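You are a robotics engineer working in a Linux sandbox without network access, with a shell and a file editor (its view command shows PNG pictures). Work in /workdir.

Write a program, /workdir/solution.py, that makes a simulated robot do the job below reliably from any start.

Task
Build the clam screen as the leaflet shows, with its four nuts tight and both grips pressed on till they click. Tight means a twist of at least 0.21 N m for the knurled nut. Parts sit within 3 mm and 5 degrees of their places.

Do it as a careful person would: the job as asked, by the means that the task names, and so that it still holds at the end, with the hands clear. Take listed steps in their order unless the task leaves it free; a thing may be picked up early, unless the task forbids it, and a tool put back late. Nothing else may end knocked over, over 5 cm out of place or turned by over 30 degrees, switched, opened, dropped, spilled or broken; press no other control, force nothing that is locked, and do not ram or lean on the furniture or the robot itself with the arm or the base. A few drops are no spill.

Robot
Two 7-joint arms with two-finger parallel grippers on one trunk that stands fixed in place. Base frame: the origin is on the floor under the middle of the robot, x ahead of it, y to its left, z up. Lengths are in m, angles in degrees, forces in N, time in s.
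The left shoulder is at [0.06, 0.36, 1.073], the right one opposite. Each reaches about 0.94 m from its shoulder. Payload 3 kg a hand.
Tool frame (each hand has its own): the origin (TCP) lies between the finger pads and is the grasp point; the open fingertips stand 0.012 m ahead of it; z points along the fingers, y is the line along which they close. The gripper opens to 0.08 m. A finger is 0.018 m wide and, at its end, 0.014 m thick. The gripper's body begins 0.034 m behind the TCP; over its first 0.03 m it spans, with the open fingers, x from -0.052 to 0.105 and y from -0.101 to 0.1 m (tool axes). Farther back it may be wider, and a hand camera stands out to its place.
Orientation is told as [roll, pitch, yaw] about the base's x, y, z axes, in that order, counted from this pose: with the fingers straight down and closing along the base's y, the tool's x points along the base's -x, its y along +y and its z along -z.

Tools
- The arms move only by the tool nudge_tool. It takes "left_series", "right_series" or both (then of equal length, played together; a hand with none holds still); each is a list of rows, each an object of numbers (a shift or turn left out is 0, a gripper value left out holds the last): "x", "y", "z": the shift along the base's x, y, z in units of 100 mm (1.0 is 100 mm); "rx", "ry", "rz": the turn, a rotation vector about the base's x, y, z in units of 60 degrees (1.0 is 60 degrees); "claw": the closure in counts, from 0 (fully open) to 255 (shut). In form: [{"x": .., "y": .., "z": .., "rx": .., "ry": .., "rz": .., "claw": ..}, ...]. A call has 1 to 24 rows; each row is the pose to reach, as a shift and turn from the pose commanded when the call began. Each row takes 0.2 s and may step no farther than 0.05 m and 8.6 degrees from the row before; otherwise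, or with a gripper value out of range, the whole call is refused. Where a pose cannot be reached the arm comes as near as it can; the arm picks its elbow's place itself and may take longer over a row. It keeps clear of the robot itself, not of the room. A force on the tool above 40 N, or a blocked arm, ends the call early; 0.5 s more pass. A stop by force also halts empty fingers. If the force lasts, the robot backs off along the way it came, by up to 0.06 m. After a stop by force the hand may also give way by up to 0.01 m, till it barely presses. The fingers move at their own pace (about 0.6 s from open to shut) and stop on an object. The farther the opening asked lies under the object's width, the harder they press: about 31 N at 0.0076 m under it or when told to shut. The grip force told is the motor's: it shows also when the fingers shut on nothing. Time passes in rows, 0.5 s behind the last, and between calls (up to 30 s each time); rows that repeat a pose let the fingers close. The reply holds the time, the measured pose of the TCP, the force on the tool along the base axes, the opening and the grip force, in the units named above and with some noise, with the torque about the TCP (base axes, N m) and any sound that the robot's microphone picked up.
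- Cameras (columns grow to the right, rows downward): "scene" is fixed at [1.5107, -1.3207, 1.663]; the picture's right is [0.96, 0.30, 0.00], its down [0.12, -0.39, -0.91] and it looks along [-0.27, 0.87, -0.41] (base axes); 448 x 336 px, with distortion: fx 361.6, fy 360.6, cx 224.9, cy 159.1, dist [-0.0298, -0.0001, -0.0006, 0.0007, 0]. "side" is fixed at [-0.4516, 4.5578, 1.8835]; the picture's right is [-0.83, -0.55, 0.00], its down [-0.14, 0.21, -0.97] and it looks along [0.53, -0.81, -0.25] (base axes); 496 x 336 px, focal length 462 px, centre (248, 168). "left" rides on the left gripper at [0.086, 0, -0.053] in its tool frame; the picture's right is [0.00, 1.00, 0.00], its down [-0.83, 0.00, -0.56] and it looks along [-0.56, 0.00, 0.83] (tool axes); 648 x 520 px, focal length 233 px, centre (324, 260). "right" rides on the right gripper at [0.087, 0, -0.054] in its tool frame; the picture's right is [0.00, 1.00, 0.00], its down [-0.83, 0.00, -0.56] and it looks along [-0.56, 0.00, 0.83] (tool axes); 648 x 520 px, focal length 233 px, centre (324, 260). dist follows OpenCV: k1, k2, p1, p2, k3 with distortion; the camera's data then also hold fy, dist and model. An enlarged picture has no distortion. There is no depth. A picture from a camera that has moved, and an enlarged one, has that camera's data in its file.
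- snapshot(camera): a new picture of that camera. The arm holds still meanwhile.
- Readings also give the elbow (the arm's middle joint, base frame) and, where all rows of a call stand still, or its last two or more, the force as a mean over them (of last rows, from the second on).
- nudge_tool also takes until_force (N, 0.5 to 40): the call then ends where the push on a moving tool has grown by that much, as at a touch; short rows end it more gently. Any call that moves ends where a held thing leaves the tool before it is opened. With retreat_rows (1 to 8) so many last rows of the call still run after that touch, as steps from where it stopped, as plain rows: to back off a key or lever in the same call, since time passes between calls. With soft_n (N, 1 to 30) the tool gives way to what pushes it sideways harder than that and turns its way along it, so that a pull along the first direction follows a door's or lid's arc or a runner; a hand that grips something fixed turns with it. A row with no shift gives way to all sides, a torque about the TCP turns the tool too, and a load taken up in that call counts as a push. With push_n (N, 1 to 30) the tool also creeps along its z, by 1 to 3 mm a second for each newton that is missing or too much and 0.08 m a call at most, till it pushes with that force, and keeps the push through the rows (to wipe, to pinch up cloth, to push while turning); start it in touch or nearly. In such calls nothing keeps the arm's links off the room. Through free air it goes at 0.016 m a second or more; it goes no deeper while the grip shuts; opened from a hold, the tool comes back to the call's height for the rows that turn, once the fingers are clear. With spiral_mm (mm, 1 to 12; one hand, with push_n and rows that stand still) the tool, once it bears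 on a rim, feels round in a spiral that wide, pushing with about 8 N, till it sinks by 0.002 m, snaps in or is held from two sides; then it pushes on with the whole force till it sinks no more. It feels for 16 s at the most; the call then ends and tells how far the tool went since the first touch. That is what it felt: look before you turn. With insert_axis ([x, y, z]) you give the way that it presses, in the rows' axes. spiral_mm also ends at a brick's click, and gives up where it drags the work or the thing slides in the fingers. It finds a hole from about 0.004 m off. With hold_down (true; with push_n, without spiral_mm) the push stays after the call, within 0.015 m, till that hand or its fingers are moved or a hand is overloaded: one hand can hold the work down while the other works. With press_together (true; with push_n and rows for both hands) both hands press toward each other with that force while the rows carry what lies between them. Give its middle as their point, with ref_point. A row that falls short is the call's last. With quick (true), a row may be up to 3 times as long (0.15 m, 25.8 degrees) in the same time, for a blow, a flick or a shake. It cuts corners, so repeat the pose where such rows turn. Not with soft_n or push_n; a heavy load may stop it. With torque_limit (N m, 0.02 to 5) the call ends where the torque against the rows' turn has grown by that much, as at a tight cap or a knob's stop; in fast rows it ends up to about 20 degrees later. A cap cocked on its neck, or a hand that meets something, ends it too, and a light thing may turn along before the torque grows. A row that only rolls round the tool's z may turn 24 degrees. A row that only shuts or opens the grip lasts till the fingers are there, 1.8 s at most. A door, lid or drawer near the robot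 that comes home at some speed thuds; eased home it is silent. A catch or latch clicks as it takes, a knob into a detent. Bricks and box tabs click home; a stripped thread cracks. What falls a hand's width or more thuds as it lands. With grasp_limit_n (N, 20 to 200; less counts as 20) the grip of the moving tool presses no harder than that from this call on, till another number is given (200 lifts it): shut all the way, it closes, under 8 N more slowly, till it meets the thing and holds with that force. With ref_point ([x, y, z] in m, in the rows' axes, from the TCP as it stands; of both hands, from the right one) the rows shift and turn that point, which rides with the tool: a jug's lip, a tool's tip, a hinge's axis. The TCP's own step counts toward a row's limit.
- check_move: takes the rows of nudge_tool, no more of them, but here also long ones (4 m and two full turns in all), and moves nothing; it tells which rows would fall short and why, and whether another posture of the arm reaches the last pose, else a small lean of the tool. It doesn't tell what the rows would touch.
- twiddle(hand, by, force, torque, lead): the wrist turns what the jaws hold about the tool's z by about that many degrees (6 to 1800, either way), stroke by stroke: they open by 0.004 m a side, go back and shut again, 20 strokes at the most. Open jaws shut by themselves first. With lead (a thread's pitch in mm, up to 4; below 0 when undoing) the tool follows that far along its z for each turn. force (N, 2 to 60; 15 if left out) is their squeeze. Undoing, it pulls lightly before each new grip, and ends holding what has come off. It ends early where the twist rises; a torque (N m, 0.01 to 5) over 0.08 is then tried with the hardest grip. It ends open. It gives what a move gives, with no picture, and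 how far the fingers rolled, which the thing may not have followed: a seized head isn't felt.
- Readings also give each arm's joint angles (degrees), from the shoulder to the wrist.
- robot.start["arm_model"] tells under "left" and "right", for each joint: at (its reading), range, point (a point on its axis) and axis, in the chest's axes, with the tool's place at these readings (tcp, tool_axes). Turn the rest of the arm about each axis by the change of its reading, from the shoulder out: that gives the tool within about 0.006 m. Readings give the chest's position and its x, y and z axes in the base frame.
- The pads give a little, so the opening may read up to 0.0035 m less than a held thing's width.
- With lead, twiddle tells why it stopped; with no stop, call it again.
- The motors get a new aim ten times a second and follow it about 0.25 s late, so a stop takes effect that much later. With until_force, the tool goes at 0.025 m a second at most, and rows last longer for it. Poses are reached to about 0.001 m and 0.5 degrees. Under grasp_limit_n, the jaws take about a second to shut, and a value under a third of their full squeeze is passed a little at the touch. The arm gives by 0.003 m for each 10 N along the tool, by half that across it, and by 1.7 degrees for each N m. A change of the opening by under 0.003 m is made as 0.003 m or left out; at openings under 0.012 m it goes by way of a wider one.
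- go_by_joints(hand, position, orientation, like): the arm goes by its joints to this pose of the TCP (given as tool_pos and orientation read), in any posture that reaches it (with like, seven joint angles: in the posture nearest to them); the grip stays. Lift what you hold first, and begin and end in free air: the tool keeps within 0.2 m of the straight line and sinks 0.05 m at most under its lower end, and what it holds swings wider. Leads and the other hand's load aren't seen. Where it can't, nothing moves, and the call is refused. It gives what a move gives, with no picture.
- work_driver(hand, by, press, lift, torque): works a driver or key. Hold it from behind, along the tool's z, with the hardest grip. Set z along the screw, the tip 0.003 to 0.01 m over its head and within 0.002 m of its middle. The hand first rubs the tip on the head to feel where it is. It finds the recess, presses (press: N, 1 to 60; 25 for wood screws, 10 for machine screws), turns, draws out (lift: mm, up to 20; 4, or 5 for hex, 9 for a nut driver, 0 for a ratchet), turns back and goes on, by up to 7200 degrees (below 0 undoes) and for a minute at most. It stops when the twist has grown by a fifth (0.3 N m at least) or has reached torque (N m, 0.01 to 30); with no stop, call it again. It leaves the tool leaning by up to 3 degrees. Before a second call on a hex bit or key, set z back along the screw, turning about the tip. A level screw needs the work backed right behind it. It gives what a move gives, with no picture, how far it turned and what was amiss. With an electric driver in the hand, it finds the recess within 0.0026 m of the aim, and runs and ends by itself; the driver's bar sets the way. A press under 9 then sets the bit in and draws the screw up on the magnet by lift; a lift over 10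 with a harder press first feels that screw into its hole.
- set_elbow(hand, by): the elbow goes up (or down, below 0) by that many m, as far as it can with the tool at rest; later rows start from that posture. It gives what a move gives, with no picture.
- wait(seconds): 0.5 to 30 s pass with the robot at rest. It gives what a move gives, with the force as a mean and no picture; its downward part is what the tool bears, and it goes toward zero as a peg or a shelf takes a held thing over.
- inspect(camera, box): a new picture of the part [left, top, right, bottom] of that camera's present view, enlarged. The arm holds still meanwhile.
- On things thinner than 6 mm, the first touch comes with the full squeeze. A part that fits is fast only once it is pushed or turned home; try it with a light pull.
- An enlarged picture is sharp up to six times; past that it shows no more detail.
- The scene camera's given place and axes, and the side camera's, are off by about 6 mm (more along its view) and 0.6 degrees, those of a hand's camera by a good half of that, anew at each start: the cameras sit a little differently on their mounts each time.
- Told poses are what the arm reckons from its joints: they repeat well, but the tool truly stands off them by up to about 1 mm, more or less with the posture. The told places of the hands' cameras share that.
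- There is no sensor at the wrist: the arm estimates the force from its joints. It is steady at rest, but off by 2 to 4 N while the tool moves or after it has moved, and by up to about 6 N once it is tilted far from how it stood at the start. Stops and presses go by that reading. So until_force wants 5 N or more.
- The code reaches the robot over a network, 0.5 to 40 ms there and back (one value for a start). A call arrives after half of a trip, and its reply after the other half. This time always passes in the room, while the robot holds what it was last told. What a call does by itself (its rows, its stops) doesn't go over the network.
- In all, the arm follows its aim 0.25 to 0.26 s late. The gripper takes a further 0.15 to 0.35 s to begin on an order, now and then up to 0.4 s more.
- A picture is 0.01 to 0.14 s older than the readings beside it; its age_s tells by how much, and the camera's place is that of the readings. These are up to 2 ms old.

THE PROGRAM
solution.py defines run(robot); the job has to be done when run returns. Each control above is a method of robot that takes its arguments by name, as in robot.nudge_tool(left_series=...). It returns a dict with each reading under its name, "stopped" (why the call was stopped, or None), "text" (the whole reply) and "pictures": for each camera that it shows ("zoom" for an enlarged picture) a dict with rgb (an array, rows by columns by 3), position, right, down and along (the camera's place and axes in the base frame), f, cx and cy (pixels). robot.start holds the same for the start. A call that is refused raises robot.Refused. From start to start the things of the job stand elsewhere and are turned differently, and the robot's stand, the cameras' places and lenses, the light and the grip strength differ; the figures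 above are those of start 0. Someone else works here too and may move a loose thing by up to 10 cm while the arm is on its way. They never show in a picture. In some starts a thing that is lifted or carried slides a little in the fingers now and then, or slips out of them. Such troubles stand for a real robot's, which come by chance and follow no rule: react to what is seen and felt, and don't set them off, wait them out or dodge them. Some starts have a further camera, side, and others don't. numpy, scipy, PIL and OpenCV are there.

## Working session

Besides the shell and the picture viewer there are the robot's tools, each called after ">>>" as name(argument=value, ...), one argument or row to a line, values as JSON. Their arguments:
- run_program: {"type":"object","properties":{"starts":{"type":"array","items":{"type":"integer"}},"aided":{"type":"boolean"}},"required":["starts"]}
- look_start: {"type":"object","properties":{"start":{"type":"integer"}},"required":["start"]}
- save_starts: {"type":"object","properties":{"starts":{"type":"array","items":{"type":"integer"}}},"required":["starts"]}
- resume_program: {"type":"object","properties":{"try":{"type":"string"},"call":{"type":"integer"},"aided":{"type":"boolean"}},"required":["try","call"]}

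Start 0 reads:
time_s: 0.0
left_tool_pos: [0.6512, 0.2148, 0.9767]
left_orientation: [0.0, -0.1, -0.1]
left_contact_force: [0.0, 0.0, 0.0]
left_wrist_torque: [0.0, 0.0, 0.0]
left_gripper_width: 0.0801
left_grasp_force: 0.0
left_joint angles: [8.3, 16.1, 5.9, 111.8, -2.1, 52.1, 15.1]
left_elbow: [0.224, 0.328, 1.3538]
right_tool_pos: [0.5252, -0.2395, 1.0088]
right_orientation: [0.0, 0.0, -0.1]
right_contact_force: [0.0, 0.0, 0.0]
right_wrist_torque: [0.0, 0.0, 0.0]
right_gripper_width: 0.0801
right_grasp_force: 0.0
right_joint angles: [8.8, -6.9, 5.6, 136.4, 0.9, 50.5, 13.9]
right_elbow: [0.1011, -0.3451, 1.3969]
chest position: [0.0, 0.0001, 1.073]
chest axes: [[1.0, -0.0002, 0.0], [0.0002, 1.0, 0.0], [0.0, 0.0, 1.0]]
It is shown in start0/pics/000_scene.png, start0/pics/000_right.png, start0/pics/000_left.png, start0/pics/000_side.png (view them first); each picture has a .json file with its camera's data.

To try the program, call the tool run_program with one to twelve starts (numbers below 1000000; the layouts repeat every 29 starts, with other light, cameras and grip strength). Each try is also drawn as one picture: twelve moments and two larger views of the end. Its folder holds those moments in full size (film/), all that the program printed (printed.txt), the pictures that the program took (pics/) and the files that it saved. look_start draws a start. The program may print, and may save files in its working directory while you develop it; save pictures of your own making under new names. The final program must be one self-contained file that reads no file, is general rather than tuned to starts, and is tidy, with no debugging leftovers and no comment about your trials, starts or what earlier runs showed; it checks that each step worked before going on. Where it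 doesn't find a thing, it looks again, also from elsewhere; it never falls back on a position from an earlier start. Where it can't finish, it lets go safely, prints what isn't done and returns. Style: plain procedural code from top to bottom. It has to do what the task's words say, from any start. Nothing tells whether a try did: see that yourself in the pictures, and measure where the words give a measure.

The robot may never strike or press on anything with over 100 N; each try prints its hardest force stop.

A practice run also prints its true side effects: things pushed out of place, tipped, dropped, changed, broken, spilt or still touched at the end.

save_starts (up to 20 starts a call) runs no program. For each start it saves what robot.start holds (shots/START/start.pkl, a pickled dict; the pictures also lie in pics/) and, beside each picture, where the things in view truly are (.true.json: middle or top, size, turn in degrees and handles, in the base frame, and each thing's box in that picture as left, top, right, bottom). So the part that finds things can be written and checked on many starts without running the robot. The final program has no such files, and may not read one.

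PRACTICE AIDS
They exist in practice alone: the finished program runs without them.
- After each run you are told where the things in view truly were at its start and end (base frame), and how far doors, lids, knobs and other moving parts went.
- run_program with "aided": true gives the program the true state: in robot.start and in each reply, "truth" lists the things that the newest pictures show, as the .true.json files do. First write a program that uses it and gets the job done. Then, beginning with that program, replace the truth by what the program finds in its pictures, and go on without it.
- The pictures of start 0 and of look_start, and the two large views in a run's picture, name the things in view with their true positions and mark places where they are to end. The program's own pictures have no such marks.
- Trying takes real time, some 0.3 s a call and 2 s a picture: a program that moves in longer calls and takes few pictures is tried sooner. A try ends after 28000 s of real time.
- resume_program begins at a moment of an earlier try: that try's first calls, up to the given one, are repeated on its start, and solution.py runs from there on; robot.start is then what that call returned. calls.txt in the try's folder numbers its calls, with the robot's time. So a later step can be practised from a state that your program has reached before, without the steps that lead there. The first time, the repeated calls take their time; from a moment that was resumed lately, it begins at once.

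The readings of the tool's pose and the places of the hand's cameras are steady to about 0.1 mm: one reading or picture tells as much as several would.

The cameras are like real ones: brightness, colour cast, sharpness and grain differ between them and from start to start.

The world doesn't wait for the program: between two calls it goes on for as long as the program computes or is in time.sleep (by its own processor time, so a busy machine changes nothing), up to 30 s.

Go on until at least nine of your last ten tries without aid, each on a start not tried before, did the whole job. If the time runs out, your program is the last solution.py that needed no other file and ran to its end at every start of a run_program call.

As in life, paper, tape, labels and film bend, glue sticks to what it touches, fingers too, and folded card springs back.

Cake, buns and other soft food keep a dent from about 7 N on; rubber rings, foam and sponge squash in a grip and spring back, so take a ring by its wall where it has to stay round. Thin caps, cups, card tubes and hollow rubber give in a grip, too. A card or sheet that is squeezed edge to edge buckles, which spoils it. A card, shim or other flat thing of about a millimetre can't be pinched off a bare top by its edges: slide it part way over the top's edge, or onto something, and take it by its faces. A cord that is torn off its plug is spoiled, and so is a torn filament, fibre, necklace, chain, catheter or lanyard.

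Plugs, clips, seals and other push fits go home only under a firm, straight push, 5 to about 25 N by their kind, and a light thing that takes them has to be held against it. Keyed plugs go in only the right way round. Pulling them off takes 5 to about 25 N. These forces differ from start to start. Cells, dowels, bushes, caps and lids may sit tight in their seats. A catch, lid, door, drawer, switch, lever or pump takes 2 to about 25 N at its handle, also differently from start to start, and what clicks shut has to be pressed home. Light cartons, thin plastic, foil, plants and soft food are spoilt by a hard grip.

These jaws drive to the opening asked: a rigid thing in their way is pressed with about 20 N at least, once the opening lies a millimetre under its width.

```bash
cd /workdir; ls -laR . | head -60; cat start0/pics/*.json; nproc; free -g; python3 -c "import cv2, scipy, numpy; print(cv2.__version__, scipy.__version__, numpy.__version__)"
```

```text
.:
total 16
drwxr-xr-x  4 agent agent 4096 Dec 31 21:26 .
drwxr-xr-x 22 root  root  4096 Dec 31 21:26 ..
drwxr-xr-x  2 agent agent 4096 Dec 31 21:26 pics
drwxr-xr-x  3 agent agent 4096 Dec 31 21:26 start0

./pics:
total 8
drwxr-xr-x 2 agent agent 4096 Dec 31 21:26 .
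drwxr-xr-x 4 agent agent 4096 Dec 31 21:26 ..

./start0:
total 12
drwxr-xr-x 3 agent agent 4096 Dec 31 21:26 .
drwxr-xr-x 4 agent agent 4096 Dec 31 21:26 ..
drwxr-xr-x 2 agent agent 4096 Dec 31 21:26 pics

./start0/pics:
total 1432
drwxr-xr-x 2 agent agent   4096 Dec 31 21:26 .
drwxr-xr-x 3 agent agent   4096 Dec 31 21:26 ..
-rw-r--r-- 1 agent agent    193 Jan  1  1970 000_left.json
-rw-r--r-- 1 agent agent 482604 Jan  1  1970 000_left.png
-rw-r--r-- 1 agent agent    195 Jan  1  1970 000_right.json
-rw-r--r-- 1 agent agent 398609 Jan  1  1970 000_right.png
-rw-r--r-- 1 agent agent    277 Jan  1  1970 000_scene.json
-rw-r--r-- 1 agent agent 259342 Jan  1  1970 000_scene.png
-rw-r--r-- 1 agent agent    199 Jan  1  1970 000_side.json
-rw-r--r-- 1 agent agent 293791 Jan  1  1970 000_side.png
{"position": [0.5657, 0.215, 1.031], "right": [0.0018, 1.0, 0.0017], "down": [0.8267, -0.0025, 0.5626], "along": [0.5626, 0.0003, -0.8267], "f": 233.0, "cx": 324.0, "cy": 260.0, "age_s": 0.047}{"position": [0.4384, -0.239, 1.0621], "right": [0.0011, 1.0, 0.0013], "down": [0.8276, -0.0017, 0.5614], "along": [0.5614, 0.0004, -0.8276], "f": 233.0, "cx": 324.0, "cy": 260.0, "age_s": 0.038}{"position": [1.5107, -1.3207, 1.663], "right": [0.9551, 0.2962, 0.0], "down": [0.1224, -0.3948, -0.9106], "along": [-0.2697, 0.8697, -0.4134], "f": 361.6, "cx": 224.9, "cy": 159.1, "fy": 360.6, "dist": [-0.0298, -0.0001, -0.0006, 0.0007, 0], "model": "radial", "age_s": 0.072}{"position": [-0.4516, 4.5578, 1.8835], "right": [-0.8344, -0.5512, 0.0], "down": [-0.1372, 0.2077, -0.9685], "along": [0.5338, -0.8081, -0.249], "f": 461.6, "cx": 248.0, "cy": 168.0, "age_s": 0.063}2
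               total        used        free      shared  buff/cache   available
Mem:               3           0           3           0           0           3
Swap:              0           0           0
4.12.0 1.16.1 2.3.5
```

View /workdir/start0/pics/000_scene.png

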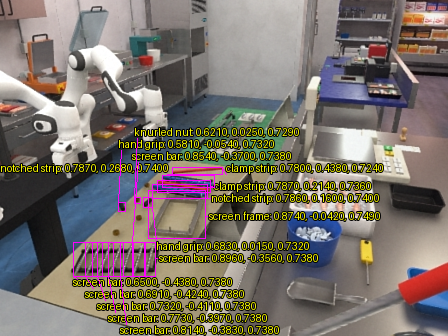

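View /workdir/start0/pics/000_right.png

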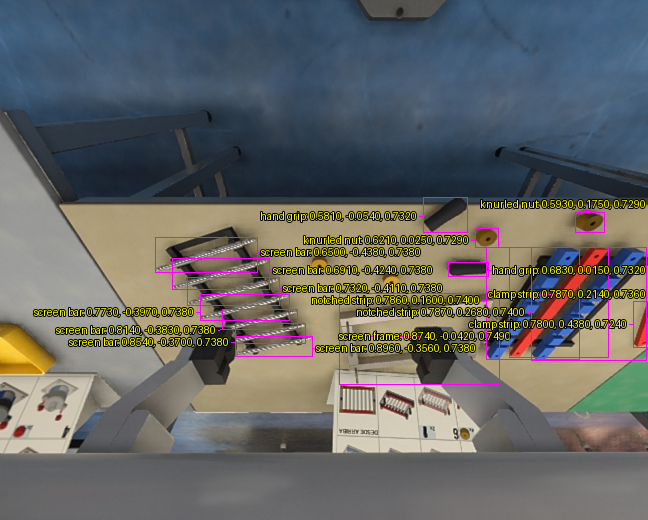

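View /workdir/start0/pics/000_left.png

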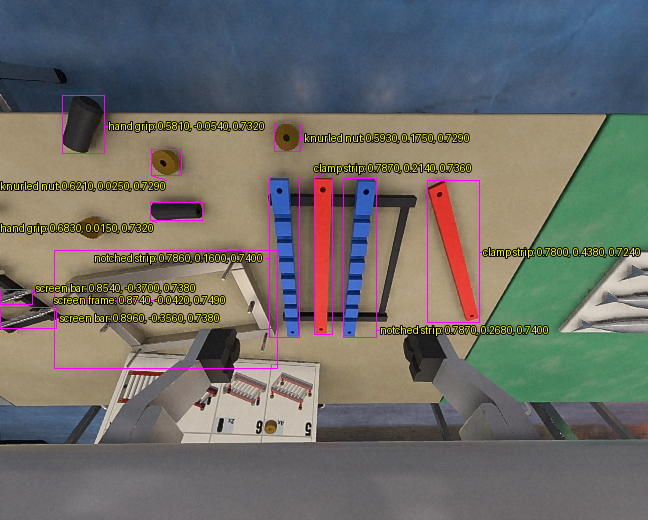

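View /workdir/start0/pics/000_side.png

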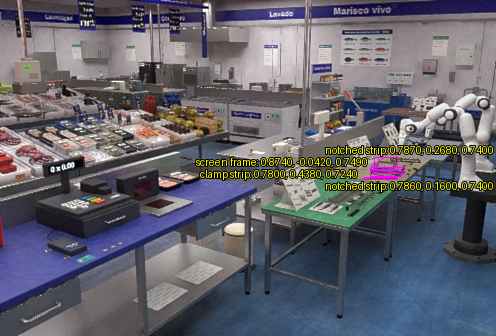

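>>> save_starts(
  starts=[0,1,2,3,4,5,6,7,8,9,10,11,12,13,14,15,16,17,18,19],
)

```text
shots/0: start.pkl, pics/000_scene.true.json, pics/000_right.true.json, pics/000_left.true.json, pics/000_side.true.json
shots/1: start.pkl, pics/000_scene.true.json, pics/000_right.true.json, pics/000_left.true.json, pics/000_side.true.json
shots/2: start.pkl, pics/000_scene.true.json, pics/000_right.true.json, pics/000_left.true.json, pics/000_side.true.json
shots/3: start.pkl, pics/000_scene.true.json, pics/000_right.true.json, pics/000_left.true.json, pics/000_side.true.json
shots/4: start.pkl, pics/000_scene.true.json, pics/000_right.true.json, pics/000_left.true.json, pics/000_side.true.json
shots/5: start.pkl, pics/000_scene.true.json, pics/000_right.true.json, pics/000_left.true.json, pics/000_side.true.json
shots/6: start.pkl, pics/000_scene.true.json, pics/000_right.true.json, pics/000_left.true.json, pics/000_side.true.json
shots/7: start.pkl, pics/000_scene.true.json, pics/000_right.true.json, pics/000_left.true.json, pics/000_side.true.json
shots/8: start.pkl, pics/000_scene.true.json, pics/000_right.true.json, pics/000_left.true.json, pics/000_side.true.json
shots/9: start.pkl, pics/000_scene.true.json, pics/000_right.true.json, pics/000_left.true.json, pics/000_side.true.json
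shots/10: start.pkl, pics/000_scene.true.json, pics/000_right.true.json, pics/000_left.true.json, pics/000_side.true.json
shots/11: start.pkl, pics/000_scene.true.json, pics/000_right.true.json, pics/000_left.true.json, pics/000_side.true.json
shots/12: start.pkl, pics/000_scene.true.json, pics/000_right.true.json, pics/000_left.true.json, pics/000_side.true.json
shots/13: start.pkl, pics/000_scene.true.json, pics/000_right.true.json, pics/000_left.true.json, pics/000_side.true.json
shots/14: start.pkl, pics/000_scene.true.json, pics/000_right.true.json, pics/000_left.true.json, pics/000_side.true.json
shots/15: start.pkl, pics/000_scene.true.json, pics/000_right.true.json, pics/000_left.true.json, pics/000_side.true.json
shots/16: start.pkl, pics/000_scene.true.json, pics/000_right.true.json, pics/000_left.true.json, pics/000_side.true.json
shots/17: start.pkl, pics/000_scene.true.json, pics/000_right.true.json, pics/000_left.true.json, pics/000_side.true.json
shots/18: start.pkl, pics/000_scene.true.json, pics/000_right.true.json, pics/000_left.true.json, pics/000_side.true.json
shots/19: start.pkl, pics/000_scene.true.json, pics/000_right.true.json, pics/000_left.true.json, pics/000_side.true.json
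```

>>> save_starts(
  starts=[20,21,22,23,24,25,26,27,28,29,30,31],
)

```text
shots/20: start.pkl, pics/000_scene.true.json, pics/000_right.true.json, pics/000_left.true.json, pics/000_side.true.json
shots/21: start.pkl, pics/000_scene.true.json, pics/000_right.true.json, pics/000_left.true.json, pics/000_side.true.json
shots/22: start.pkl, pics/000_scene.true.json, pics/000_right.true.json, pics/000_left.true.json, pics/000_side.true.json
shots/23: start.pkl, pics/000_scene.true.json, pics/000_right.true.json, pics/000_left.true.json, pics/000_side.true.json
shots/24: start.pkl, pics/000_scene.true.json, pics/000_right.true.json, pics/000_left.true.json, pics/000_side.true.json
shots/25: start.pkl, pics/000_scene.true.json, pics/000_right.true.json, pics/000_left.true.json, pics/000_side.true.json
shots/26: start.pkl, pics/000_scene.true.json, pics/000_right.true.json, pics/000_left.true.json, pics/000_side.true.json
shots/27: start.pkl, pics/000_scene.true.json, pics/000_right.true.json, pics/000_left.true.json, pics/000_side.true.json
shots/28: start.pkl, pics/000_scene.true.json, pics/000_right.true.json, pics/000_left.true.json, pics/000_side.true.json
shots/29: start.pkl, pics/000_scene.true.json, pics/000_right.true.json, pics/000_left.true.json, pics/000_side.true.json
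shots/30: start.pkl, pics/000_scene.true.json, pics/000_right.true.json, pics/000_left.true.json, pics/000_side.true.json
shots/31: start.pkl, pics/000_scene.true.json, pics/000_right.true.json, pics/000_left.true.json, pics/000_side.true.json
```

```bash
cd /workdir; ls shots/0 shots/0/pics; cat shots/0/pics/000_left.true.json; echo; cat shots/0/pics/000_right.true.json; echo; python3 -c "
import pickle
d=pickle.load(open('shots/0/start.pkl','rb'))
for k,v in d.items():
    if k=='pictures':
        for c,p in v.items(): print(c,{a:(b.shape if a=='rgb' else b) for a,b in p.items()})
    else: print(k,':',v)
"
```

```text
shots/0:
pics
start.pkl

shots/0/pics:
000_left.json
000_left.png
000_left.true.json
000_right.json
000_right.png
000_right.true.json
000_scene.json
000_scene.png
000_scene.true.json
000_side.json
000_side.png
000_side.true.json
{"time_s": 0.0, "things": [{"name": "screen frame", "centre": [0.874, -0.042, 0.749], "size": [0.3, 0.194, 0.059], "yaw": 100.0, "tilt": 0, "foot_top_z": [0.72, 0.779], "box": [54, 250, 277, 368]}, {"name": "notched strip", "centre": [0.786, 0.16, 0.74], "size": [0.296, 0.022, 0.016], "yaw": -1.0, "tilt": 0, "foot_top_z": [0.732, 0.748], "box": [269, 177, 299, 337]}, {"name": "clamp strip", "centre": [0.787, 0.214, 0.736], "size": [0.296, 0.022, 0.009], "yaw": -1.0, "tilt": 0, "foot_top_z": [0.732, 0.741], "box": [314, 177, 332, 334]}, {"name": "notched strip", "centre": [0.787, 0.268, 0.74], "size": [0.296, 0.022, 0.016], "yaw": -1.0, "tilt": 0, "foot_top_z": [0.732, 0.748], "box": [343, 178, 376, 337]}, {"name": "clamp strip", "centre": [0.78, 0.438, 0.724], "size": [0.296, 0.022, 0.009], "yaw": -151.0, "tilt": 0, "foot_top_z": [0.72, 0.729], "box": [427, 180, 479, 322]}, {"name": "screen bar", "centre": [0.65, -0.438, 0.738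], "size": [0.012, 0.012, 0.192], "yaw": 19.0, "tilt": 90, "foot_top_z": [0.731, 0.745]}, {"name": "screen bar", "centre": [0.691, -0.424, 0.738], "size": [0.012, 0.012, 0.192], "yaw": 19.0, "tilt": 90, "foot_top_z": [0.731, 0.745]}, {"name": "screen bar", "centre": [0.732, -0.411, 0.738], "size": [0.012, 0.012, 0.192], "yaw": 19.0, "tilt": 90, "foot_top_z": [0.731, 0.745]}, {"name": "screen bar", "centre": [0.773, -0.397, 0.738], "size": [0.012, 0.012, 0.192], "yaw": 19.0, "tilt": 90, "foot_top_z": [0.731, 0.745]}, {"name": "screen bar", "centre": [0.814, -0.383, 0.738], "size": [0.012, 0.012, 0.192], "yaw": 19.0, "tilt": 90, "foot_top_z": [0.731, 0.745]}, {"name": "screen bar", "centre": [0.854, -0.37, 0.738], "size": [0.012, 0.012, 0.192], "yaw": 19.0, "tilt": 90, "foot_top_z": [0.731, 0.745], "box": [0, 289, 32, 304]}, {"name": "screen bar", "centre": [0.896, -0.356, 0.738], "size": [0.012, 0.012, 0.192], "yaw": -161.0, "tilt": 90, "foot_top_z": [0.731, 0.745], "box": [0, 307, 56, 328]}, {"name": "hand grip", "centre": [0.683, 0.015, 0.732], "size": [0.025, 0.025, 0.06], "yaw": 91.0, "tilt": 88, "foot_top_z": [0.718, 0.745], "box": [150, 202, 202, 220]}, {"name": "hand grip", "centre": [0.581, -0.054, 0.732], "size": [0.025, 0.025, 0.06], "yaw": 36.0, "tilt": 88, "foot_top_z": [0.716, 0.747], "box": [62, 95, 104, 153]}, {"name": "knurled nut", "centre": [0.593, 0.175, 0.729], "size": [0.028, 0.028, 0.018], "yaw": -103.0, "tilt": 0, "foot_top_z": [0.72, 0.738], "box": [274, 123, 300, 151]}, {"name": "knurled nut", "centre": [0.621, 0.025, 0.729], "size": [0.028, 0.028, 0.018], "yaw": -101.0, "tilt": 0, "foot_top_z": [0.72, 0.738], "box": [151, 149, 181, 175]}]}
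{"time_s": 0.0, "things": [{"name": "screen frame", "centre": [0.874, -0.042, 0.749], "size": [0.3, 0.194, 0.059], "yaw": 100.0, "tilt": 0, "foot_top_z": [0.72, 0.779], "box": [339, 293, 499, 384]}, {"name": "notched strip", "centre": [0.786, 0.16, 0.74], "size": [0.296, 0.022, 0.016], "yaw": -1.0, "tilt": 0, "foot_top_z": [0.732, 0.748], "box": [486, 247, 579, 359]}, {"name": "clamp strip", "centre": [0.787, 0.214, 0.736], "size": [0.296, 0.022, 0.009], "yaw": -1.0, "tilt": 0, "foot_top_z": [0.732, 0.741], "box": [509, 247, 608, 357]}, {"name": "notched strip", "centre": [0.787, 0.268, 0.74], "size": [0.296, 0.022, 0.016], "yaw": -1.0, "tilt": 0, "foot_top_z": [0.732, 0.748], "box": [531, 247, 646, 360]}, {"name": "clamp strip", "centre": [0.78, 0.438, 0.724], "size": [0.296, 0.022, 0.009], "yaw": -151.0, "tilt": 0, "foot_top_z": [0.72, 0.729], "box": [633, 301, 648, 347]}, {"name": "screen bar", "centre": [0.65, -0.438, 0.738], "size": [0.012, 0.012, 0.192], "yaw": 19.0, "tilt": 90, "foot_top_z": [0.731, 0.745], "box": [155, 237, 257, 272]}, {"name": "screen bar", "centre": [0.691, -0.424, 0.738], "size": [0.012, 0.012, 0.192], "yaw": 19.0, "tilt": 90, "foot_top_z": [0.731, 0.745], "box": [172, 258, 269, 289]}, {"name": "screen bar", "centre": [0.732, -0.411, 0.738], "size": [0.012, 0.012, 0.192], "yaw": 19.0, "tilt": 90, "foot_top_z": [0.731, 0.745], "box": [187, 277, 279, 305]}, {"name": "screen bar", "centre": [0.773, -0.397, 0.738], "size": [0.012, 0.012, 0.192], "yaw": 19.0, "tilt": 90, "foot_top_z": [0.731, 0.745], "box": [200, 294, 289, 320]}, {"name": "screen bar", "centre": [0.814, -0.383, 0.738], "size": [0.012, 0.012, 0.192], "yaw": 19.0, "tilt": 90, "foot_top_z": [0.731, 0.745], "box": [222, 309, 297, 329]}, {"name": "screen bar", "centre": [0.854, -0.37, 0.738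], "size": [0.012, 0.012, 0.192], "yaw": 19.0, "tilt": 90, "foot_top_z": [0.731, 0.745], "box": [235, 323, 305, 343]}, {"name": "screen bar", "centre": [0.896, -0.356, 0.738], "size": [0.012, 0.012, 0.192], "yaw": -161.0, "tilt": 90, "foot_top_z": [0.731, 0.745], "box": [235, 336, 312, 356]}, {"name": "hand grip", "centre": [0.683, 0.015, 0.732], "size": [0.025, 0.025, 0.06], "yaw": 91.0, "tilt": 88, "foot_top_z": [0.718, 0.745], "box": [448, 262, 488, 276]}, {"name": "hand grip", "centre": [0.581, -0.054, 0.732], "size": [0.025, 0.025, 0.06], "yaw": 36.0, "tilt": 88, "foot_top_z": [0.716, 0.747], "box": [423, 197, 467, 232]}, {"name": "knurled nut", "centre": [0.593, 0.175, 0.729], "size": [0.028, 0.028, 0.018], "yaw": -103.0, "tilt": 0, "foot_top_z": [0.72, 0.738], "box": [575, 212, 604, 232]}, {"name": "knurled nut", "centre": [0.621, 0.025, 0.729], "size": [0.028, 0.028, 0.018], "yaw": -101.0, "tilt": 0, "foot_top_z": [0.72, 0.738], "box": [475, 228, 498, 247]}]}
stopped : None
text : time_s: 0.0
left_tool_pos: [0.6512, 0.2148, 0.9767]
left_orientation: [0.0, -0.1, -0.1]
left_contact_force: [0.0, 0.0, 0.0]
left_wrist_torque: [0.0, 0.0, 0.0]
left_gripper_width: 0.0801
left_grasp_force: 0.0
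left_joint angles: [8.3, 16.1, 5.9, 111.8, -2.1, 52.1, 15.1]
left_elbow: [0.224, 0.328, 1.3538]
right_tool_pos: [0.5252, -0.2395, 1.0088]
right_orientation: [0.0, 0.0, -0.1]
right_contact_force: [0.0, 0.0, 0.0]
right_wrist_torque: [0.0, 0.0, 0.0]
right_gripper_width: 0.0801
right_grasp_force: 0.0
right_joint angles: [8.8, -6.9, 5.6, 136.4, 0.9, 50.5, 13.9]
right_elbow: [0.1011, -0.3451, 1.3969]
chest position: [0.0, 0.0001, 1.073]
chest axes: [[1.0, -0.0002, 0.0], [0.0002, 1.0, 0.0], [0.0, 0.0, 1.0]]
time_s : 0.0
left_tool_pos : [0.6512, 0.2148, 0.9767]
left_orientation : [0.0, -0.1, -0.1]
left_contact_force : [0.0, 0.0, 0.0]
left_wrist_torque : [0.0, 0.0, 0.0]
left_gripper_width : 0.0801
left_grasp_force : 0.0
left_joint angles : [8.3, 16.1, 5.9, 111.8, -2.1, 52.1, 15.1]
left_elbow : [0.224, 0.328, 1.3538]
right_tool_pos : [0.5252, -0.2395, 1.0088]
right_orientation : [0.0, 0.0, -0.1]
right_contact_force : [0.0, 0.0, 0.0]
right_wrist_torque : [0.0, 0.0, 0.0]
right_gripper_width : 0.0801
right_grasp_force : 0.0
right_joint angles : [8.8, -6.9, 5.6, 136.4, 0.9, 50.5, 13.9]
right_elbow : [0.1011, -0.3451, 1.3969]
chest position : [0.0, 0.0001, 1.073]
chest axes : [[1.0, -0.0002, 0.0], [0.0002, 1.0, 0.0], [0.0, 0.0, 1.0]]
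scene {'position': array([ 1.5107, -1.3207,  1.663 ]), 'right': array([0.9551, 0.2962, 0.    ]), 'down': array([ 0.1224, -0.3948, -0.9106]), 'along': array([-0.2697,  0.8697, -0.4134]), 'f': 361.6, 'cx': 224.9, 'cy': 159.1, 'fy': 360.6, 'dist': array([-0.0298, -0.0001, -0.0006,  0.0007,  0.    ]), 'model': 'radial', 'age_s': 0.072, 'rgb': (336, 448, 3)}
right {'position': array([ 0.4384, -0.239 ,  1.0621]), 'right': array([0.0011, 1.    , 0.0013]), 'down': array([ 0.8276, -0.0017,  0.5614]), 'along': array([ 5.614e-01,  4.000e-04, -8.276e-01]), 'f': 233.0, 'cx': 324.0, 'cy': 260.0, 'age_s': 0.038, 'rgb': (520, 648, 3)}
left {'position': array([0.5657, 0.215 , 1.031 ]), 'right': array([0.0018, 1.    , 0.0017]), 'down': array([ 0.8267, -0.0025,  0.5626]), 'along': array([ 5.626e-01,  3.000e-04, -8.267e-01]), 'f': 233.0, 'cx': 324.0, 'cy': 260.0, 'age_s': 0.047, 'rgb': (520, 648, 3)}
side {'position': array([-0.4516,  4.5578,  1.8835]), 'right': array([-0.8344, -0.5512,  0.    ]), 'down': array([-0.1372,  0.2077, -0.9685]), 'along': array([ 0.5338, -0.8081, -0.249 ]), 'f': 461.6, 'cx': 248.0, 'cy': 168.0, 'age_s': 0.063, 'rgb': (336, 496, 3)}
arm_model : {'left': {'at': [8.26, 16.13, 5.88, 111.77, -2.11, 52.14, 15.12], 'range': [[-164.0, 164.0], [-99.0, 99.0], [-164.0, 164.0], [6.0, 174.0], [-164.0, 164.0], [-33.0, 179.0], [-209.0, 119.0]], 'point': [[0.06, 0.36, 0.0], [0.06, 0.36, 0.0], [0.1469, 0.3474, 0.3036], [0.2237, 0.3277, 0.2808], [0.5661, 0.2379, 0.1105], [0.5661, 0.2379, 0.1105], [0.6511, 0.2148, 0.0036]], 'axis': [[0.0, 0.0, -1.0], [0.1437, 0.9896, 0.0], [-0.275, 0.0399, -0.9606], [0.2403, 0.9703, -0.0285], [-0.7626, 0.2069, 0.6129], [0.2623, 0.965, 0.0006], [-0.0011, -0.0003, 1.0]], 'slides': [False, False, False, False, False, False, False], 'tcp': [0.6512, 0.2149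, -0.0964], 'tool_axes': [[-1.0, 0.0014, -0.0011], [0.0014, 1.0, 0.0003], [0.0011, 0.0003, -1.0]]}, 'right': {'at': [8.82, -6.94, 5.64, 136.45, 0.88, 50.47, 13.91], 'range': [[-164.0, 164.0], [-99.0, 99.0], [-164.0, 164.0], [6.0, 174.0], [-164.0, 164.0], [-33.0, 179.0], [-209.0, 119.0]], 'point': [[0.06, -0.36, 0.0], [0.06, -0.36, 0.0], [0.0223, -0.3659, 0.3137], [0.1016, -0.3453, 0.3236], [0.4398, -0.2606, 0.1428], [0.4398, -0.2606, 0.1428], [0.5252, -0.2395, 0.0358]], 'axis': [[0.0, 0.0, 1.0], [-0.1534, 0.9882, 0.0], [-0.1194, -0.0185, 0.9927], [-0.249, 0.9684, -0.0119], [0.7487, 0.1847, -0.6366], [-0.2396, 0.9709, 0.0], [-0.0001, 0.0, -1.0]], 'slides': [False, False, False, False, False, False, False], 'tcp': [0.5252, -0.2395, -0.0642], 'tool_axes': [[-1.0, 0.0009, 0.0001], [0.0009, 1.0, 0.0], [-0.0001, 0.0, -1.0]]}}
```

```bash
cd /workdir; cat > truths.py <<'E'
import json,glob,pickle,numpy as np
def things(s):
    out={}
    for f in glob.glob(f'/workdir/shots/{s}/pics/000_*.true.json'):
        for t in json.load(open(f))['things']:
            out[(t['name'],tuple(t['centre']))]=t
    return sorted(out.values(),key=lambda t:(t['name'],t['centre']))
if __name__=='__main__':
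    import sys
    for s in map(int,sys.argv[1:]):
        d=pickle.load(open(f'shots/{s}/start.pkl','rb'))
        print('==',s,d['left_tool_pos'],d['right_tool_pos'],d['left_orientation'],d['right_orientation'],d['chest position'],list(d['pictures']))
        for t in things(s):
            print('  ',t['name'],t['centre'],t['size'],t['yaw'],t['tilt'],t['foot_top_z'],{k:v for k,v in t.items() if k not in('name','centre','size','yaw','tilt','foot_top_z','box')} or '')
E
python3 truths.py 0 1 2 3 29
```

```text
== 0 [0.6512, 0.2148, 0.9767] [0.5252, -0.2395, 1.0088] [0.0, -0.1, -0.1] [0.0, 0.0, -0.1] [0.0, 0.0001, 1.073] ['scene', 'right', 'left', 'side']
   clamp strip [0.78, 0.438, 0.724] [0.296, 0.022, 0.009] -151.0 0 [0.72, 0.729] 
   clamp strip [0.787, 0.214, 0.736] [0.296, 0.022, 0.009] -1.0 0 [0.732, 0.741] 
   hand grip [0.581, -0.054, 0.732] [0.025, 0.025, 0.06] 36.0 88 [0.716, 0.747] 
   hand grip [0.683, 0.015, 0.732] [0.025, 0.025, 0.06] 91.0 88 [0.718, 0.745] 
   knurled nut [0.593, 0.175, 0.729] [0.028, 0.028, 0.018] -103.0 0 [0.72, 0.738] 
   knurled nut [0.621, 0.025, 0.729] [0.028, 0.028, 0.018] -101.0 0 [0.72, 0.738] 
   notched strip [0.786, 0.16, 0.74] [0.296, 0.022, 0.016] -1.0 0 [0.732, 0.748] 
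   notched strip [0.787, 0.268, 0.74] [0.296, 0.022, 0.016] -1.0 0 [0.732, 0.748] 
   screen bar [0.65, -0.438, 0.738] [0.012, 0.012, 0.192] 19.0 90 [0.731, 0.745] 
   screen bar [0.691, -0.424, 0.738] [0.012, 0.012, 0.192] 19.0 90 [0.731, 0.745] 
   screen bar [0.732, -0.411, 0.738] [0.012, 0.012, 0.192] 19.0 90 [0.731, 0.745] 
   screen bar [0.773, -0.397, 0.738] [0.012, 0.012, 0.192] 19.0 90 [0.731, 0.745] 
   screen bar [0.814, -0.383, 0.738] [0.012, 0.012, 0.192] 19.0 90 [0.731, 0.745] 
   screen bar [0.854, -0.37, 0.738] [0.012, 0.012, 0.192] 19.0 90 [0.731, 0.745] 
   screen bar [0.896, -0.356, 0.738] [0.012, 0.012, 0.192] -161.0 90 [0.731, 0.745] 
   screen frame [0.874, -0.042, 0.749] [0.3, 0.194, 0.059] 100.0 0 [0.72, 0.779] 
== 1 [0.586, 0.2904, 1.0347] [0.6318, -0.2248, 1.0558] [0.0, 0.2, 0.0] [0.0, 0.0, 0.0] [-0.0001, -0.0001, 1.0731] ['scene', 'right', 'left', 'side']
   clamp strip [0.807, 0.228, 0.736] [0.296, 0.022, 0.009] -1.0 0 [0.732, 0.741] 
   clamp strip [0.835, 0.38, 0.732] [0.296, 0.022, 0.009] -20.0 3 [0.72, 0.744] 
   hand grip [0.607, 0.135, 0.732] [0.025, 0.025, 0.06] -70.0 88 [0.718, 0.745] 
   hand grip [0.686, -0.182, 0.732] [0.025, 0.025, 0.06] 87.0 88 [0.718, 0.745] 
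   knurled nut [0.623, -0.204, 0.729] [0.028, 0.028, 0.018] -129.0 0 [0.72, 0.738] 
   knurled nut [0.696, -0.053, 0.729] [0.028, 0.028, 0.018] -97.0 0 [0.72, 0.738] 
   notched strip [0.806, 0.174, 0.74] [0.296, 0.022, 0.016] -1.0 0 [0.732, 0.748] 
   notched strip [0.808, 0.282, 0.74] [0.296, 0.022, 0.016] -1.0 0 [0.732, 0.748] 
   screen bar [0.632, -0.388, 0.738] [0.012, 0.012, 0.192] 3.0 90 [0.731, 0.745] 
   screen bar [0.675, -0.385, 0.738] [0.012, 0.012, 0.192] 3.0 90 [0.731, 0.745] 
   screen bar [0.718, -0.383, 0.738] [0.012, 0.012, 0.192] 3.0 90 [0.731, 0.745] 
   screen bar [0.761, -0.38, 0.738] [0.012, 0.012, 0.192] 3.0 90 [0.731, 0.745] 
   screen bar [0.804, -0.378, 0.738] [0.012, 0.012, 0.192] 3.0 90 [0.731, 0.745] 
   screen bar [0.846, -0.375, 0.738] [0.012, 0.012, 0.192] 3.0 90 [0.731, 0.745] 
   screen bar [0.891, -0.373, 0.738] [0.012, 0.012, 0.192] -177.0 90 [0.731, 0.745] 
   screen frame [0.854, -0.04, 0.749] [0.3, 0.194, 0.059] -83.0 0 [0.72, 0.779] 
== 2 [0.6391, 0.2653, 1.0557] [0.5279, -0.221, 1.0429] [0.0, -0.1, 0.0] [0.0, 0.1, 0.0] [-0.0, -0.0, 1.0728] ['scene', 'right', 'left', 'side']
   clamp strip [0.731, 0.373, 0.736] [0.296, 0.022, 0.009] 9.0 0 [0.732, 0.741] 
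   clamp strip [0.747, 0.266, 0.736] [0.296, 0.022, 0.009] 9.0 0 [0.732, 0.741] 
   hand grip [0.591, -0.104, 0.732] [0.025, 0.025, 0.06] 93.0 88 [0.718, 0.745] 
   hand grip [0.604, 0.03, 0.732] [0.025, 0.025, 0.06] 154.0 88 [0.718, 0.745] 
   knurled nut [0.572, -0.195, 0.729] [0.028, 0.028, 0.018] 60.0 0 [0.72, 0.738] 
   knurled nut [0.639, -0.034, 0.729] [0.028, 0.028, 0.018] 101.0 0 [0.72, 0.738] 
   notched strip [0.739, 0.32, 0.74] [0.296, 0.022, 0.016] 9.0 0 [0.732, 0.748] 
   notched strip [0.743, 0.445, 0.728] [0.296, 0.022, 0.016] 2.0 0 [0.72, 0.736] 
   screen bar [0.651, -0.288, 0.738] [0.012, 0.012, 0.192] -6.0 90 [0.731, 0.745] 
   screen bar [0.693, -0.292, 0.738] [0.012, 0.012, 0.192] -6.0 90 [0.731, 0.745] 
   screen bar [0.736, -0.296, 0.738] [0.012, 0.012, 0.192] -6.0 90 [0.731, 0.745] 
   screen bar [0.779, -0.3, 0.738] [0.012, 0.012, 0.192] -6.0 90 [0.731, 0.745] 
   screen bar [0.822, -0.304, 0.738] [0.012, 0.012, 0.192] -6.0 90 [0.731, 0.745] 
   screen bar [0.865, -0.308, 0.738] [0.012, 0.012, 0.192] -6.0 90 [0.731, 0.745] 
   screen bar [0.909, -0.313, 0.738] [0.012, 0.012, 0.192] 174.0 90 [0.731, 0.745] 
   screen frame [0.776, 0.0, 0.749] [0.3, 0.194, 0.059] 92.0 0 [0.72, 0.779] 
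== 3 [0.5213, 0.1317, 1.0058] [0.3255, -0.6844, 0.9916] [0.0, -0.1, -0.1] [0.1, 0.1, 0.0] [0.0001, -0.0, 1.0731] ['scene', 'right', 'left', 'side']
   clamp strip [0.794, 0.257, 0.736] [0.296, 0.022, 0.009] 2.0 0 [0.732, 0.741] 
   clamp strip [0.798, 0.149, 0.736] [0.296, 0.022, 0.009] 2.0 0 [0.732, 0.741] 
   hand grip [0.608, 0.044, 0.732] [0.025, 0.025, 0.06] -111.0 88 [0.718, 0.745] 
   hand grip [0.641, -0.086, 0.732] [0.025, 0.025, 0.06] 18.0 88 [0.718, 0.745] 
   knurled nut [0.605, 0.164, 0.729] [0.028, 0.028, 0.018] -98.0 0 [0.72, 0.738] 
   knurled nut [0.663, 0.034, 0.729] [0.028, 0.028, 0.018] -132.0 0 [0.72, 0.738] 
   notched strip [0.796, 0.203, 0.74] [0.296, 0.022, 0.016] 2.0 0 [0.732, 0.748] 
   notched strip [0.799, 0.095, 0.74] [0.296, 0.022, 0.016] 2.0 0 [0.732, 0.748] 
   screen bar [0.628, -0.472, 0.738] [0.012, 0.012, 0.192] 13.0 90 [0.731, 0.745] 
   screen bar [0.67, -0.462, 0.738] [0.012, 0.012, 0.192] 13.0 90 [0.731, 0.745] 
   screen bar [0.712, -0.452, 0.738] [0.012, 0.012, 0.192] 13.0 90 [0.731, 0.745] 
   screen bar [0.754, -0.442, 0.738] [0.012, 0.012, 0.192] 13.0 90 [0.731, 0.745] 
   screen bar [0.796, -0.433, 0.738] [0.012, 0.012, 0.192] 13.0 90 [0.731, 0.745] 
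   screen bar [0.838, -0.423, 0.738] [0.012, 0.012, 0.192] 13.0 90 [0.731, 0.745] 
   screen bar [0.881, -0.413, 0.738] [0.012, 0.012, 0.192] -167.0 90 [0.731, 0.745] 
   screen frame [0.816, -0.131, 0.749] [0.3, 0.194, 0.059] -93.0 0 [0.72, 0.779] 
== 29 [0.6565, 0.2166, 1.0109] [0.4332, -0.7521, 0.9668] [0.0, 0.1, 0.2] [0.0, 0.0, -0.1] [0.0002, 0.0002, 1.0731] ['scene', 'right', 'left', 'side']
   clamp strip [0.78, 0.438, 0.724] [0.296, 0.022, 0.009] -151.0 0 [0.72, 0.729] 
   clamp strip [0.787, 0.214, 0.736] [0.296, 0.022, 0.009] -1.0 0 [0.732, 0.741] 
   hand grip [0.581, -0.054, 0.732] [0.025, 0.025, 0.06] 36.0 88 [0.716, 0.747] 
   hand grip [0.683, 0.015, 0.732] [0.025, 0.025, 0.06] 91.0 88 [0.718, 0.745] 
   knurled nut [0.593, 0.175, 0.729] [0.028, 0.028, 0.018] -103.0 0 [0.72, 0.738] 
   knurled nut [0.621, 0.025, 0.729] [0.028, 0.028, 0.018] -101.0 0 [0.72, 0.738] 
   notched strip [0.786, 0.16, 0.74] [0.296, 0.022, 0.016] -1.0 0 [0.732, 0.748] 
   notched strip [0.787, 0.268, 0.74] [0.296, 0.022, 0.016] -1.0 0 [0.732, 0.748] 
   screen bar [0.65, -0.438, 0.738] [0.012, 0.012, 0.192] 19.0 90 [0.731, 0.745] 
   screen bar [0.691, -0.424, 0.738] [0.012, 0.012, 0.192] 19.0 90 [0.731, 0.745] 
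   screen bar [0.732, -0.411, 0.738] [0.012, 0.012, 0.192] 19.0 90 [0.731, 0.745] 
   screen bar [0.773, -0.397, 0.738] [0.012, 0.012, 0.192] 19.0 90 [0.731, 0.745] 
   screen bar [0.814, -0.383, 0.738] [0.012, 0.012, 0.192] 19.0 90 [0.731, 0.745] 
   screen bar [0.854, -0.37, 0.738] [0.012, 0.012, 0.192] 19.0 90 [0.731, 0.745] 
   screen bar [0.896, -0.356, 0.738] [0.012, 0.012, 0.192] -161.0 90 [0.731, 0.745] 
   screen frame [0.874, -0.042, 0.749] [0.3, 0.194, 0.059] 100.0 0 [0.72, 0.779] 
```

```bash
cd /workdir; mkdir -p v; python3 -c "
from PIL import Image
W=Image.new('RGB',(448*4,336*4))
for i in range(16):
    W.paste(Image.open(f'shots/{i}/pics/000_scene.png'),(448*(i%4),336*(i//4)))
W.save('v/a.png')
"
```

```text
(no output)
```

View /workdir/v/a.png

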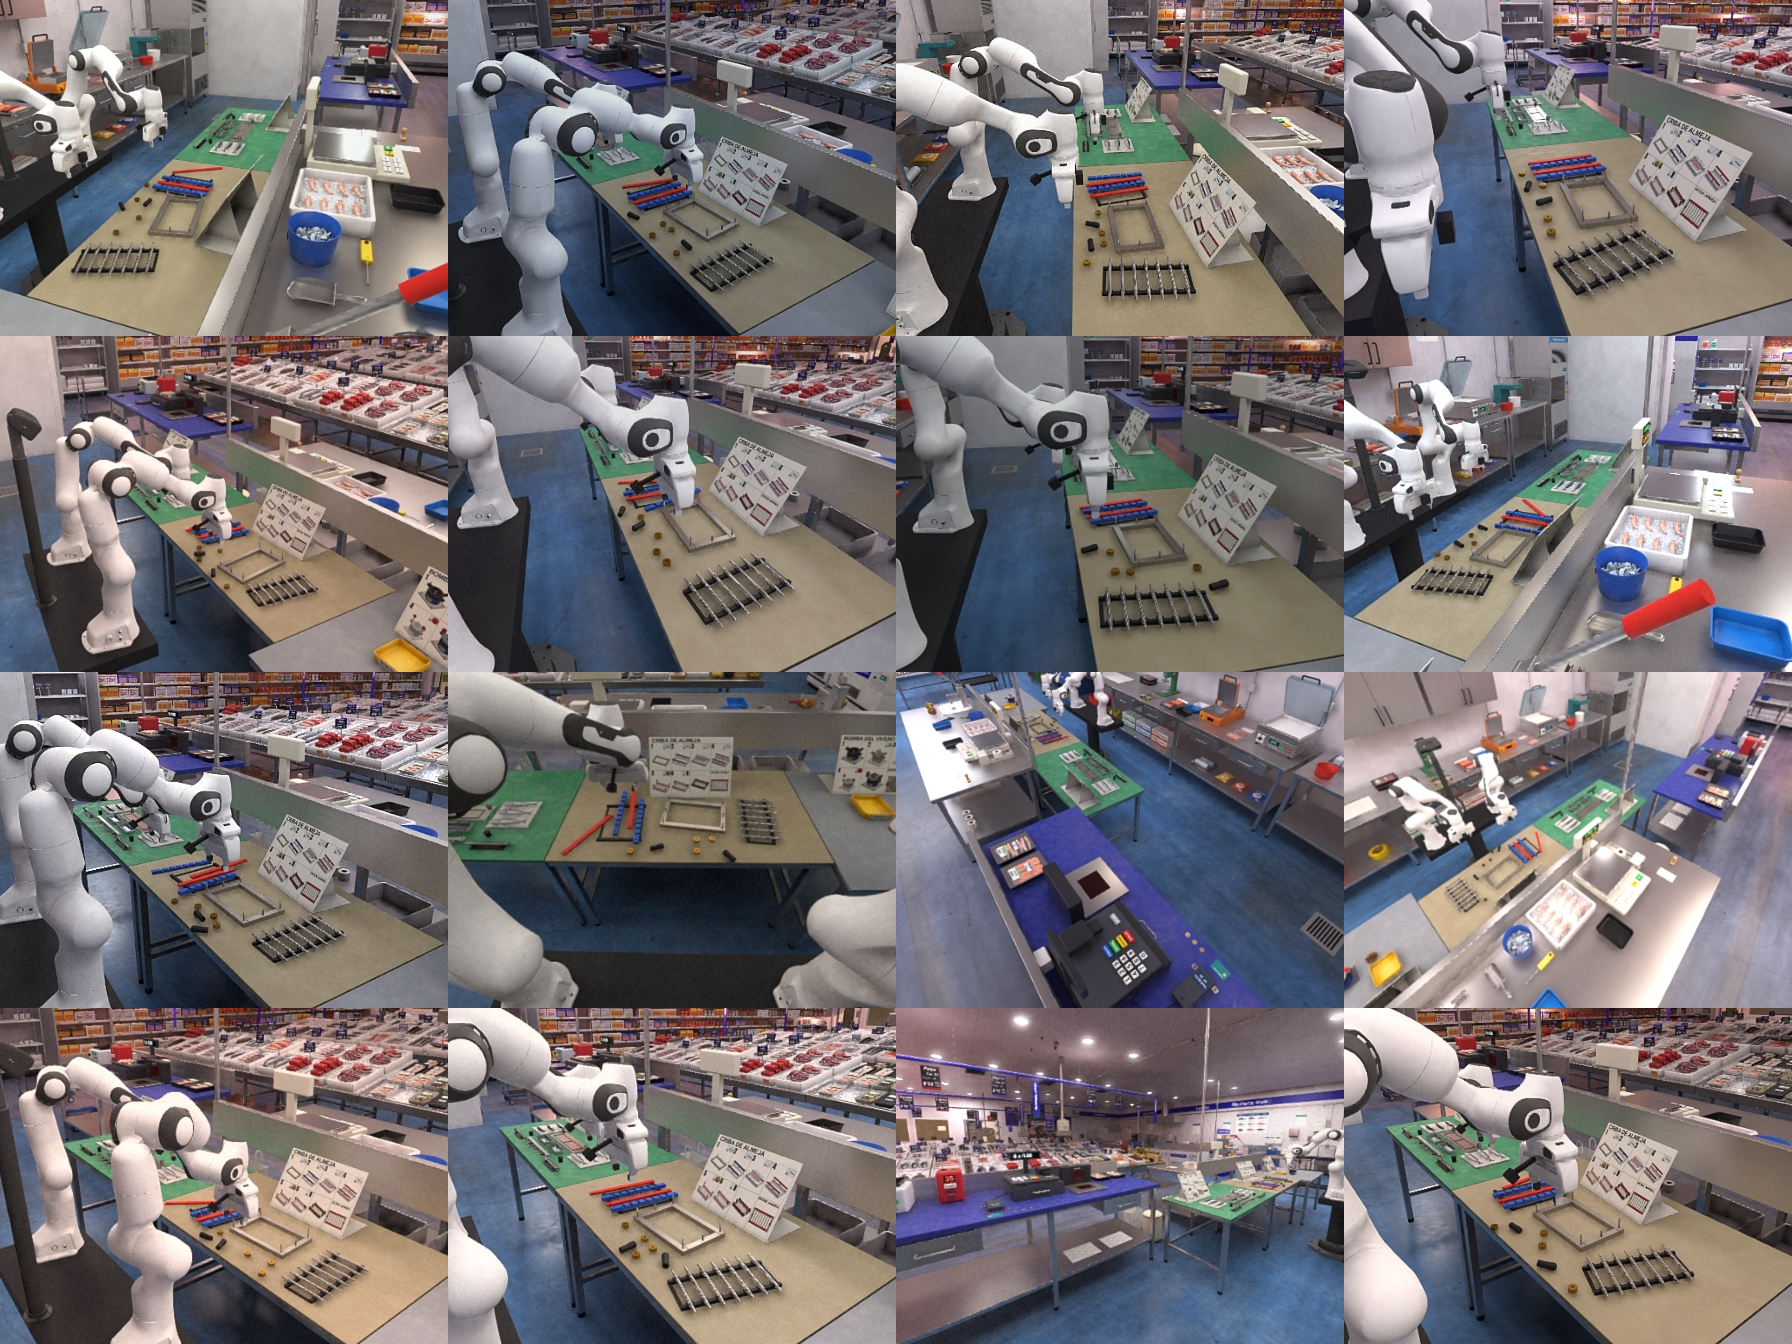

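```bash
cd /workdir; cat > base.py <<'E'
import numpy as np, pickle, math, cv2
from scipy.spatial.transform import Rotation as Rot
R0=np.diag([-1.,1.,-1.])
S={}
def rot_of(o): return Rot.from_euler('xyz',o,degrees=True).as_matrix()@R0
def ori_of(R): return Rot.from_matrix(R@R0).as_euler('xyz',degrees=True)
def pose(h): return np.array(S['r'][h+'_tool_pos']), rot_of(S['r'][h+'_orientation'])
def init(robot):
    S['robot']=robot; S['r']=robot.start
    for h in('left','right'): S[h]=pose(h)
def call(name,**k):
    r=getattr(S['robot'],name)(**k)
    if 'left_tool_pos' in r: S['r']=r
    return r
def move(h,p=None,o=None,claw=None,step=0.04,hold=1,**kw):
    p0,Ra=S[h]
    p=p0 if p is None else np.array(p,float)
    Rb=Ra if o is None else (rot_of(o) if np.ndim(o)==1 else o)
    rv=Rot.from_matrix(Rb@Ra.T).as_rotvec()
    n=max(1,int(math.ceil(max(np.linalg.norm(p-p0)/step,np.degrees(np.linalg.norm(rv))/8))))
    done=0
    while done<n:
        m=min(22,n-done); rows=[]
        for i in range(1,m+1):
            d=(p-p0)*i/n*10; v=np.degrees(rv)*i/n/60
            row=dict(x=d[0],y=d[1],z=d[2],rx=v[0],ry=v[1],rz=v[2])
            if claw is not None: row['claw']=claw
            rows.append({k:float(x) for k,x in row.items()})
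        done+=m
        if done==n: rows+= [rows[-1]]*hold
        r=call('nudge_tool',**{h+'_series':rows},**kw)
        if r['stopped']:
            print('stopped',r['stopped']); S[h]=pose(h); return r
    S[h]=(p,Rb)
    return r
def snap(h,name=None):
    r=call('snapshot',camera=h); pic=r['pictures'][h]
    if name: pickle.dump(pic,open(name+'.pkl','wb'))
    return pic
def zoom(h,box,name=None):
    r=call('inspect',camera=h,box=box); pic=r['pictures']['zoom']
    if name: pickle.dump(pic,open(name+'.pkl','wb'))
    return pic
E
cat > e1.py <<'E'
def run(robot):
    init(robot)
    r=move('left',[0.6,0.4,1.0])
    print(r['text']); print(r.keys(), r['pictures'].keys())
    r=move('right',[0.80,-0.05,0.95],[0,-30,0])
    print(r['text'])
    r=call('snapshot',camera='right'); print(r['text'], r.keys())
    r=call('inspect',camera='right',box=[200,130,448,330]); print(r['text'], r.keys(),{k:(v.shape if k=='rgb' else v) for k,v in r['pictures']['zoom'].items()})
    r=move('right',[0.93,-0.05,0.88],[0,-50,0])
    snap('right')
    r=move('right',[0.8,-0.05,0.95],[0,30,0])
    snap('right')
    r=move('right',[0.8,-0.40,0.90],[0,30,0])
    snap('right')
    r=move('left',[0.75,0.25,0.90],[0,30,0])
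    snap('left')
E
cat base.py e1.py > solution.py
```

```text
(no output)
```

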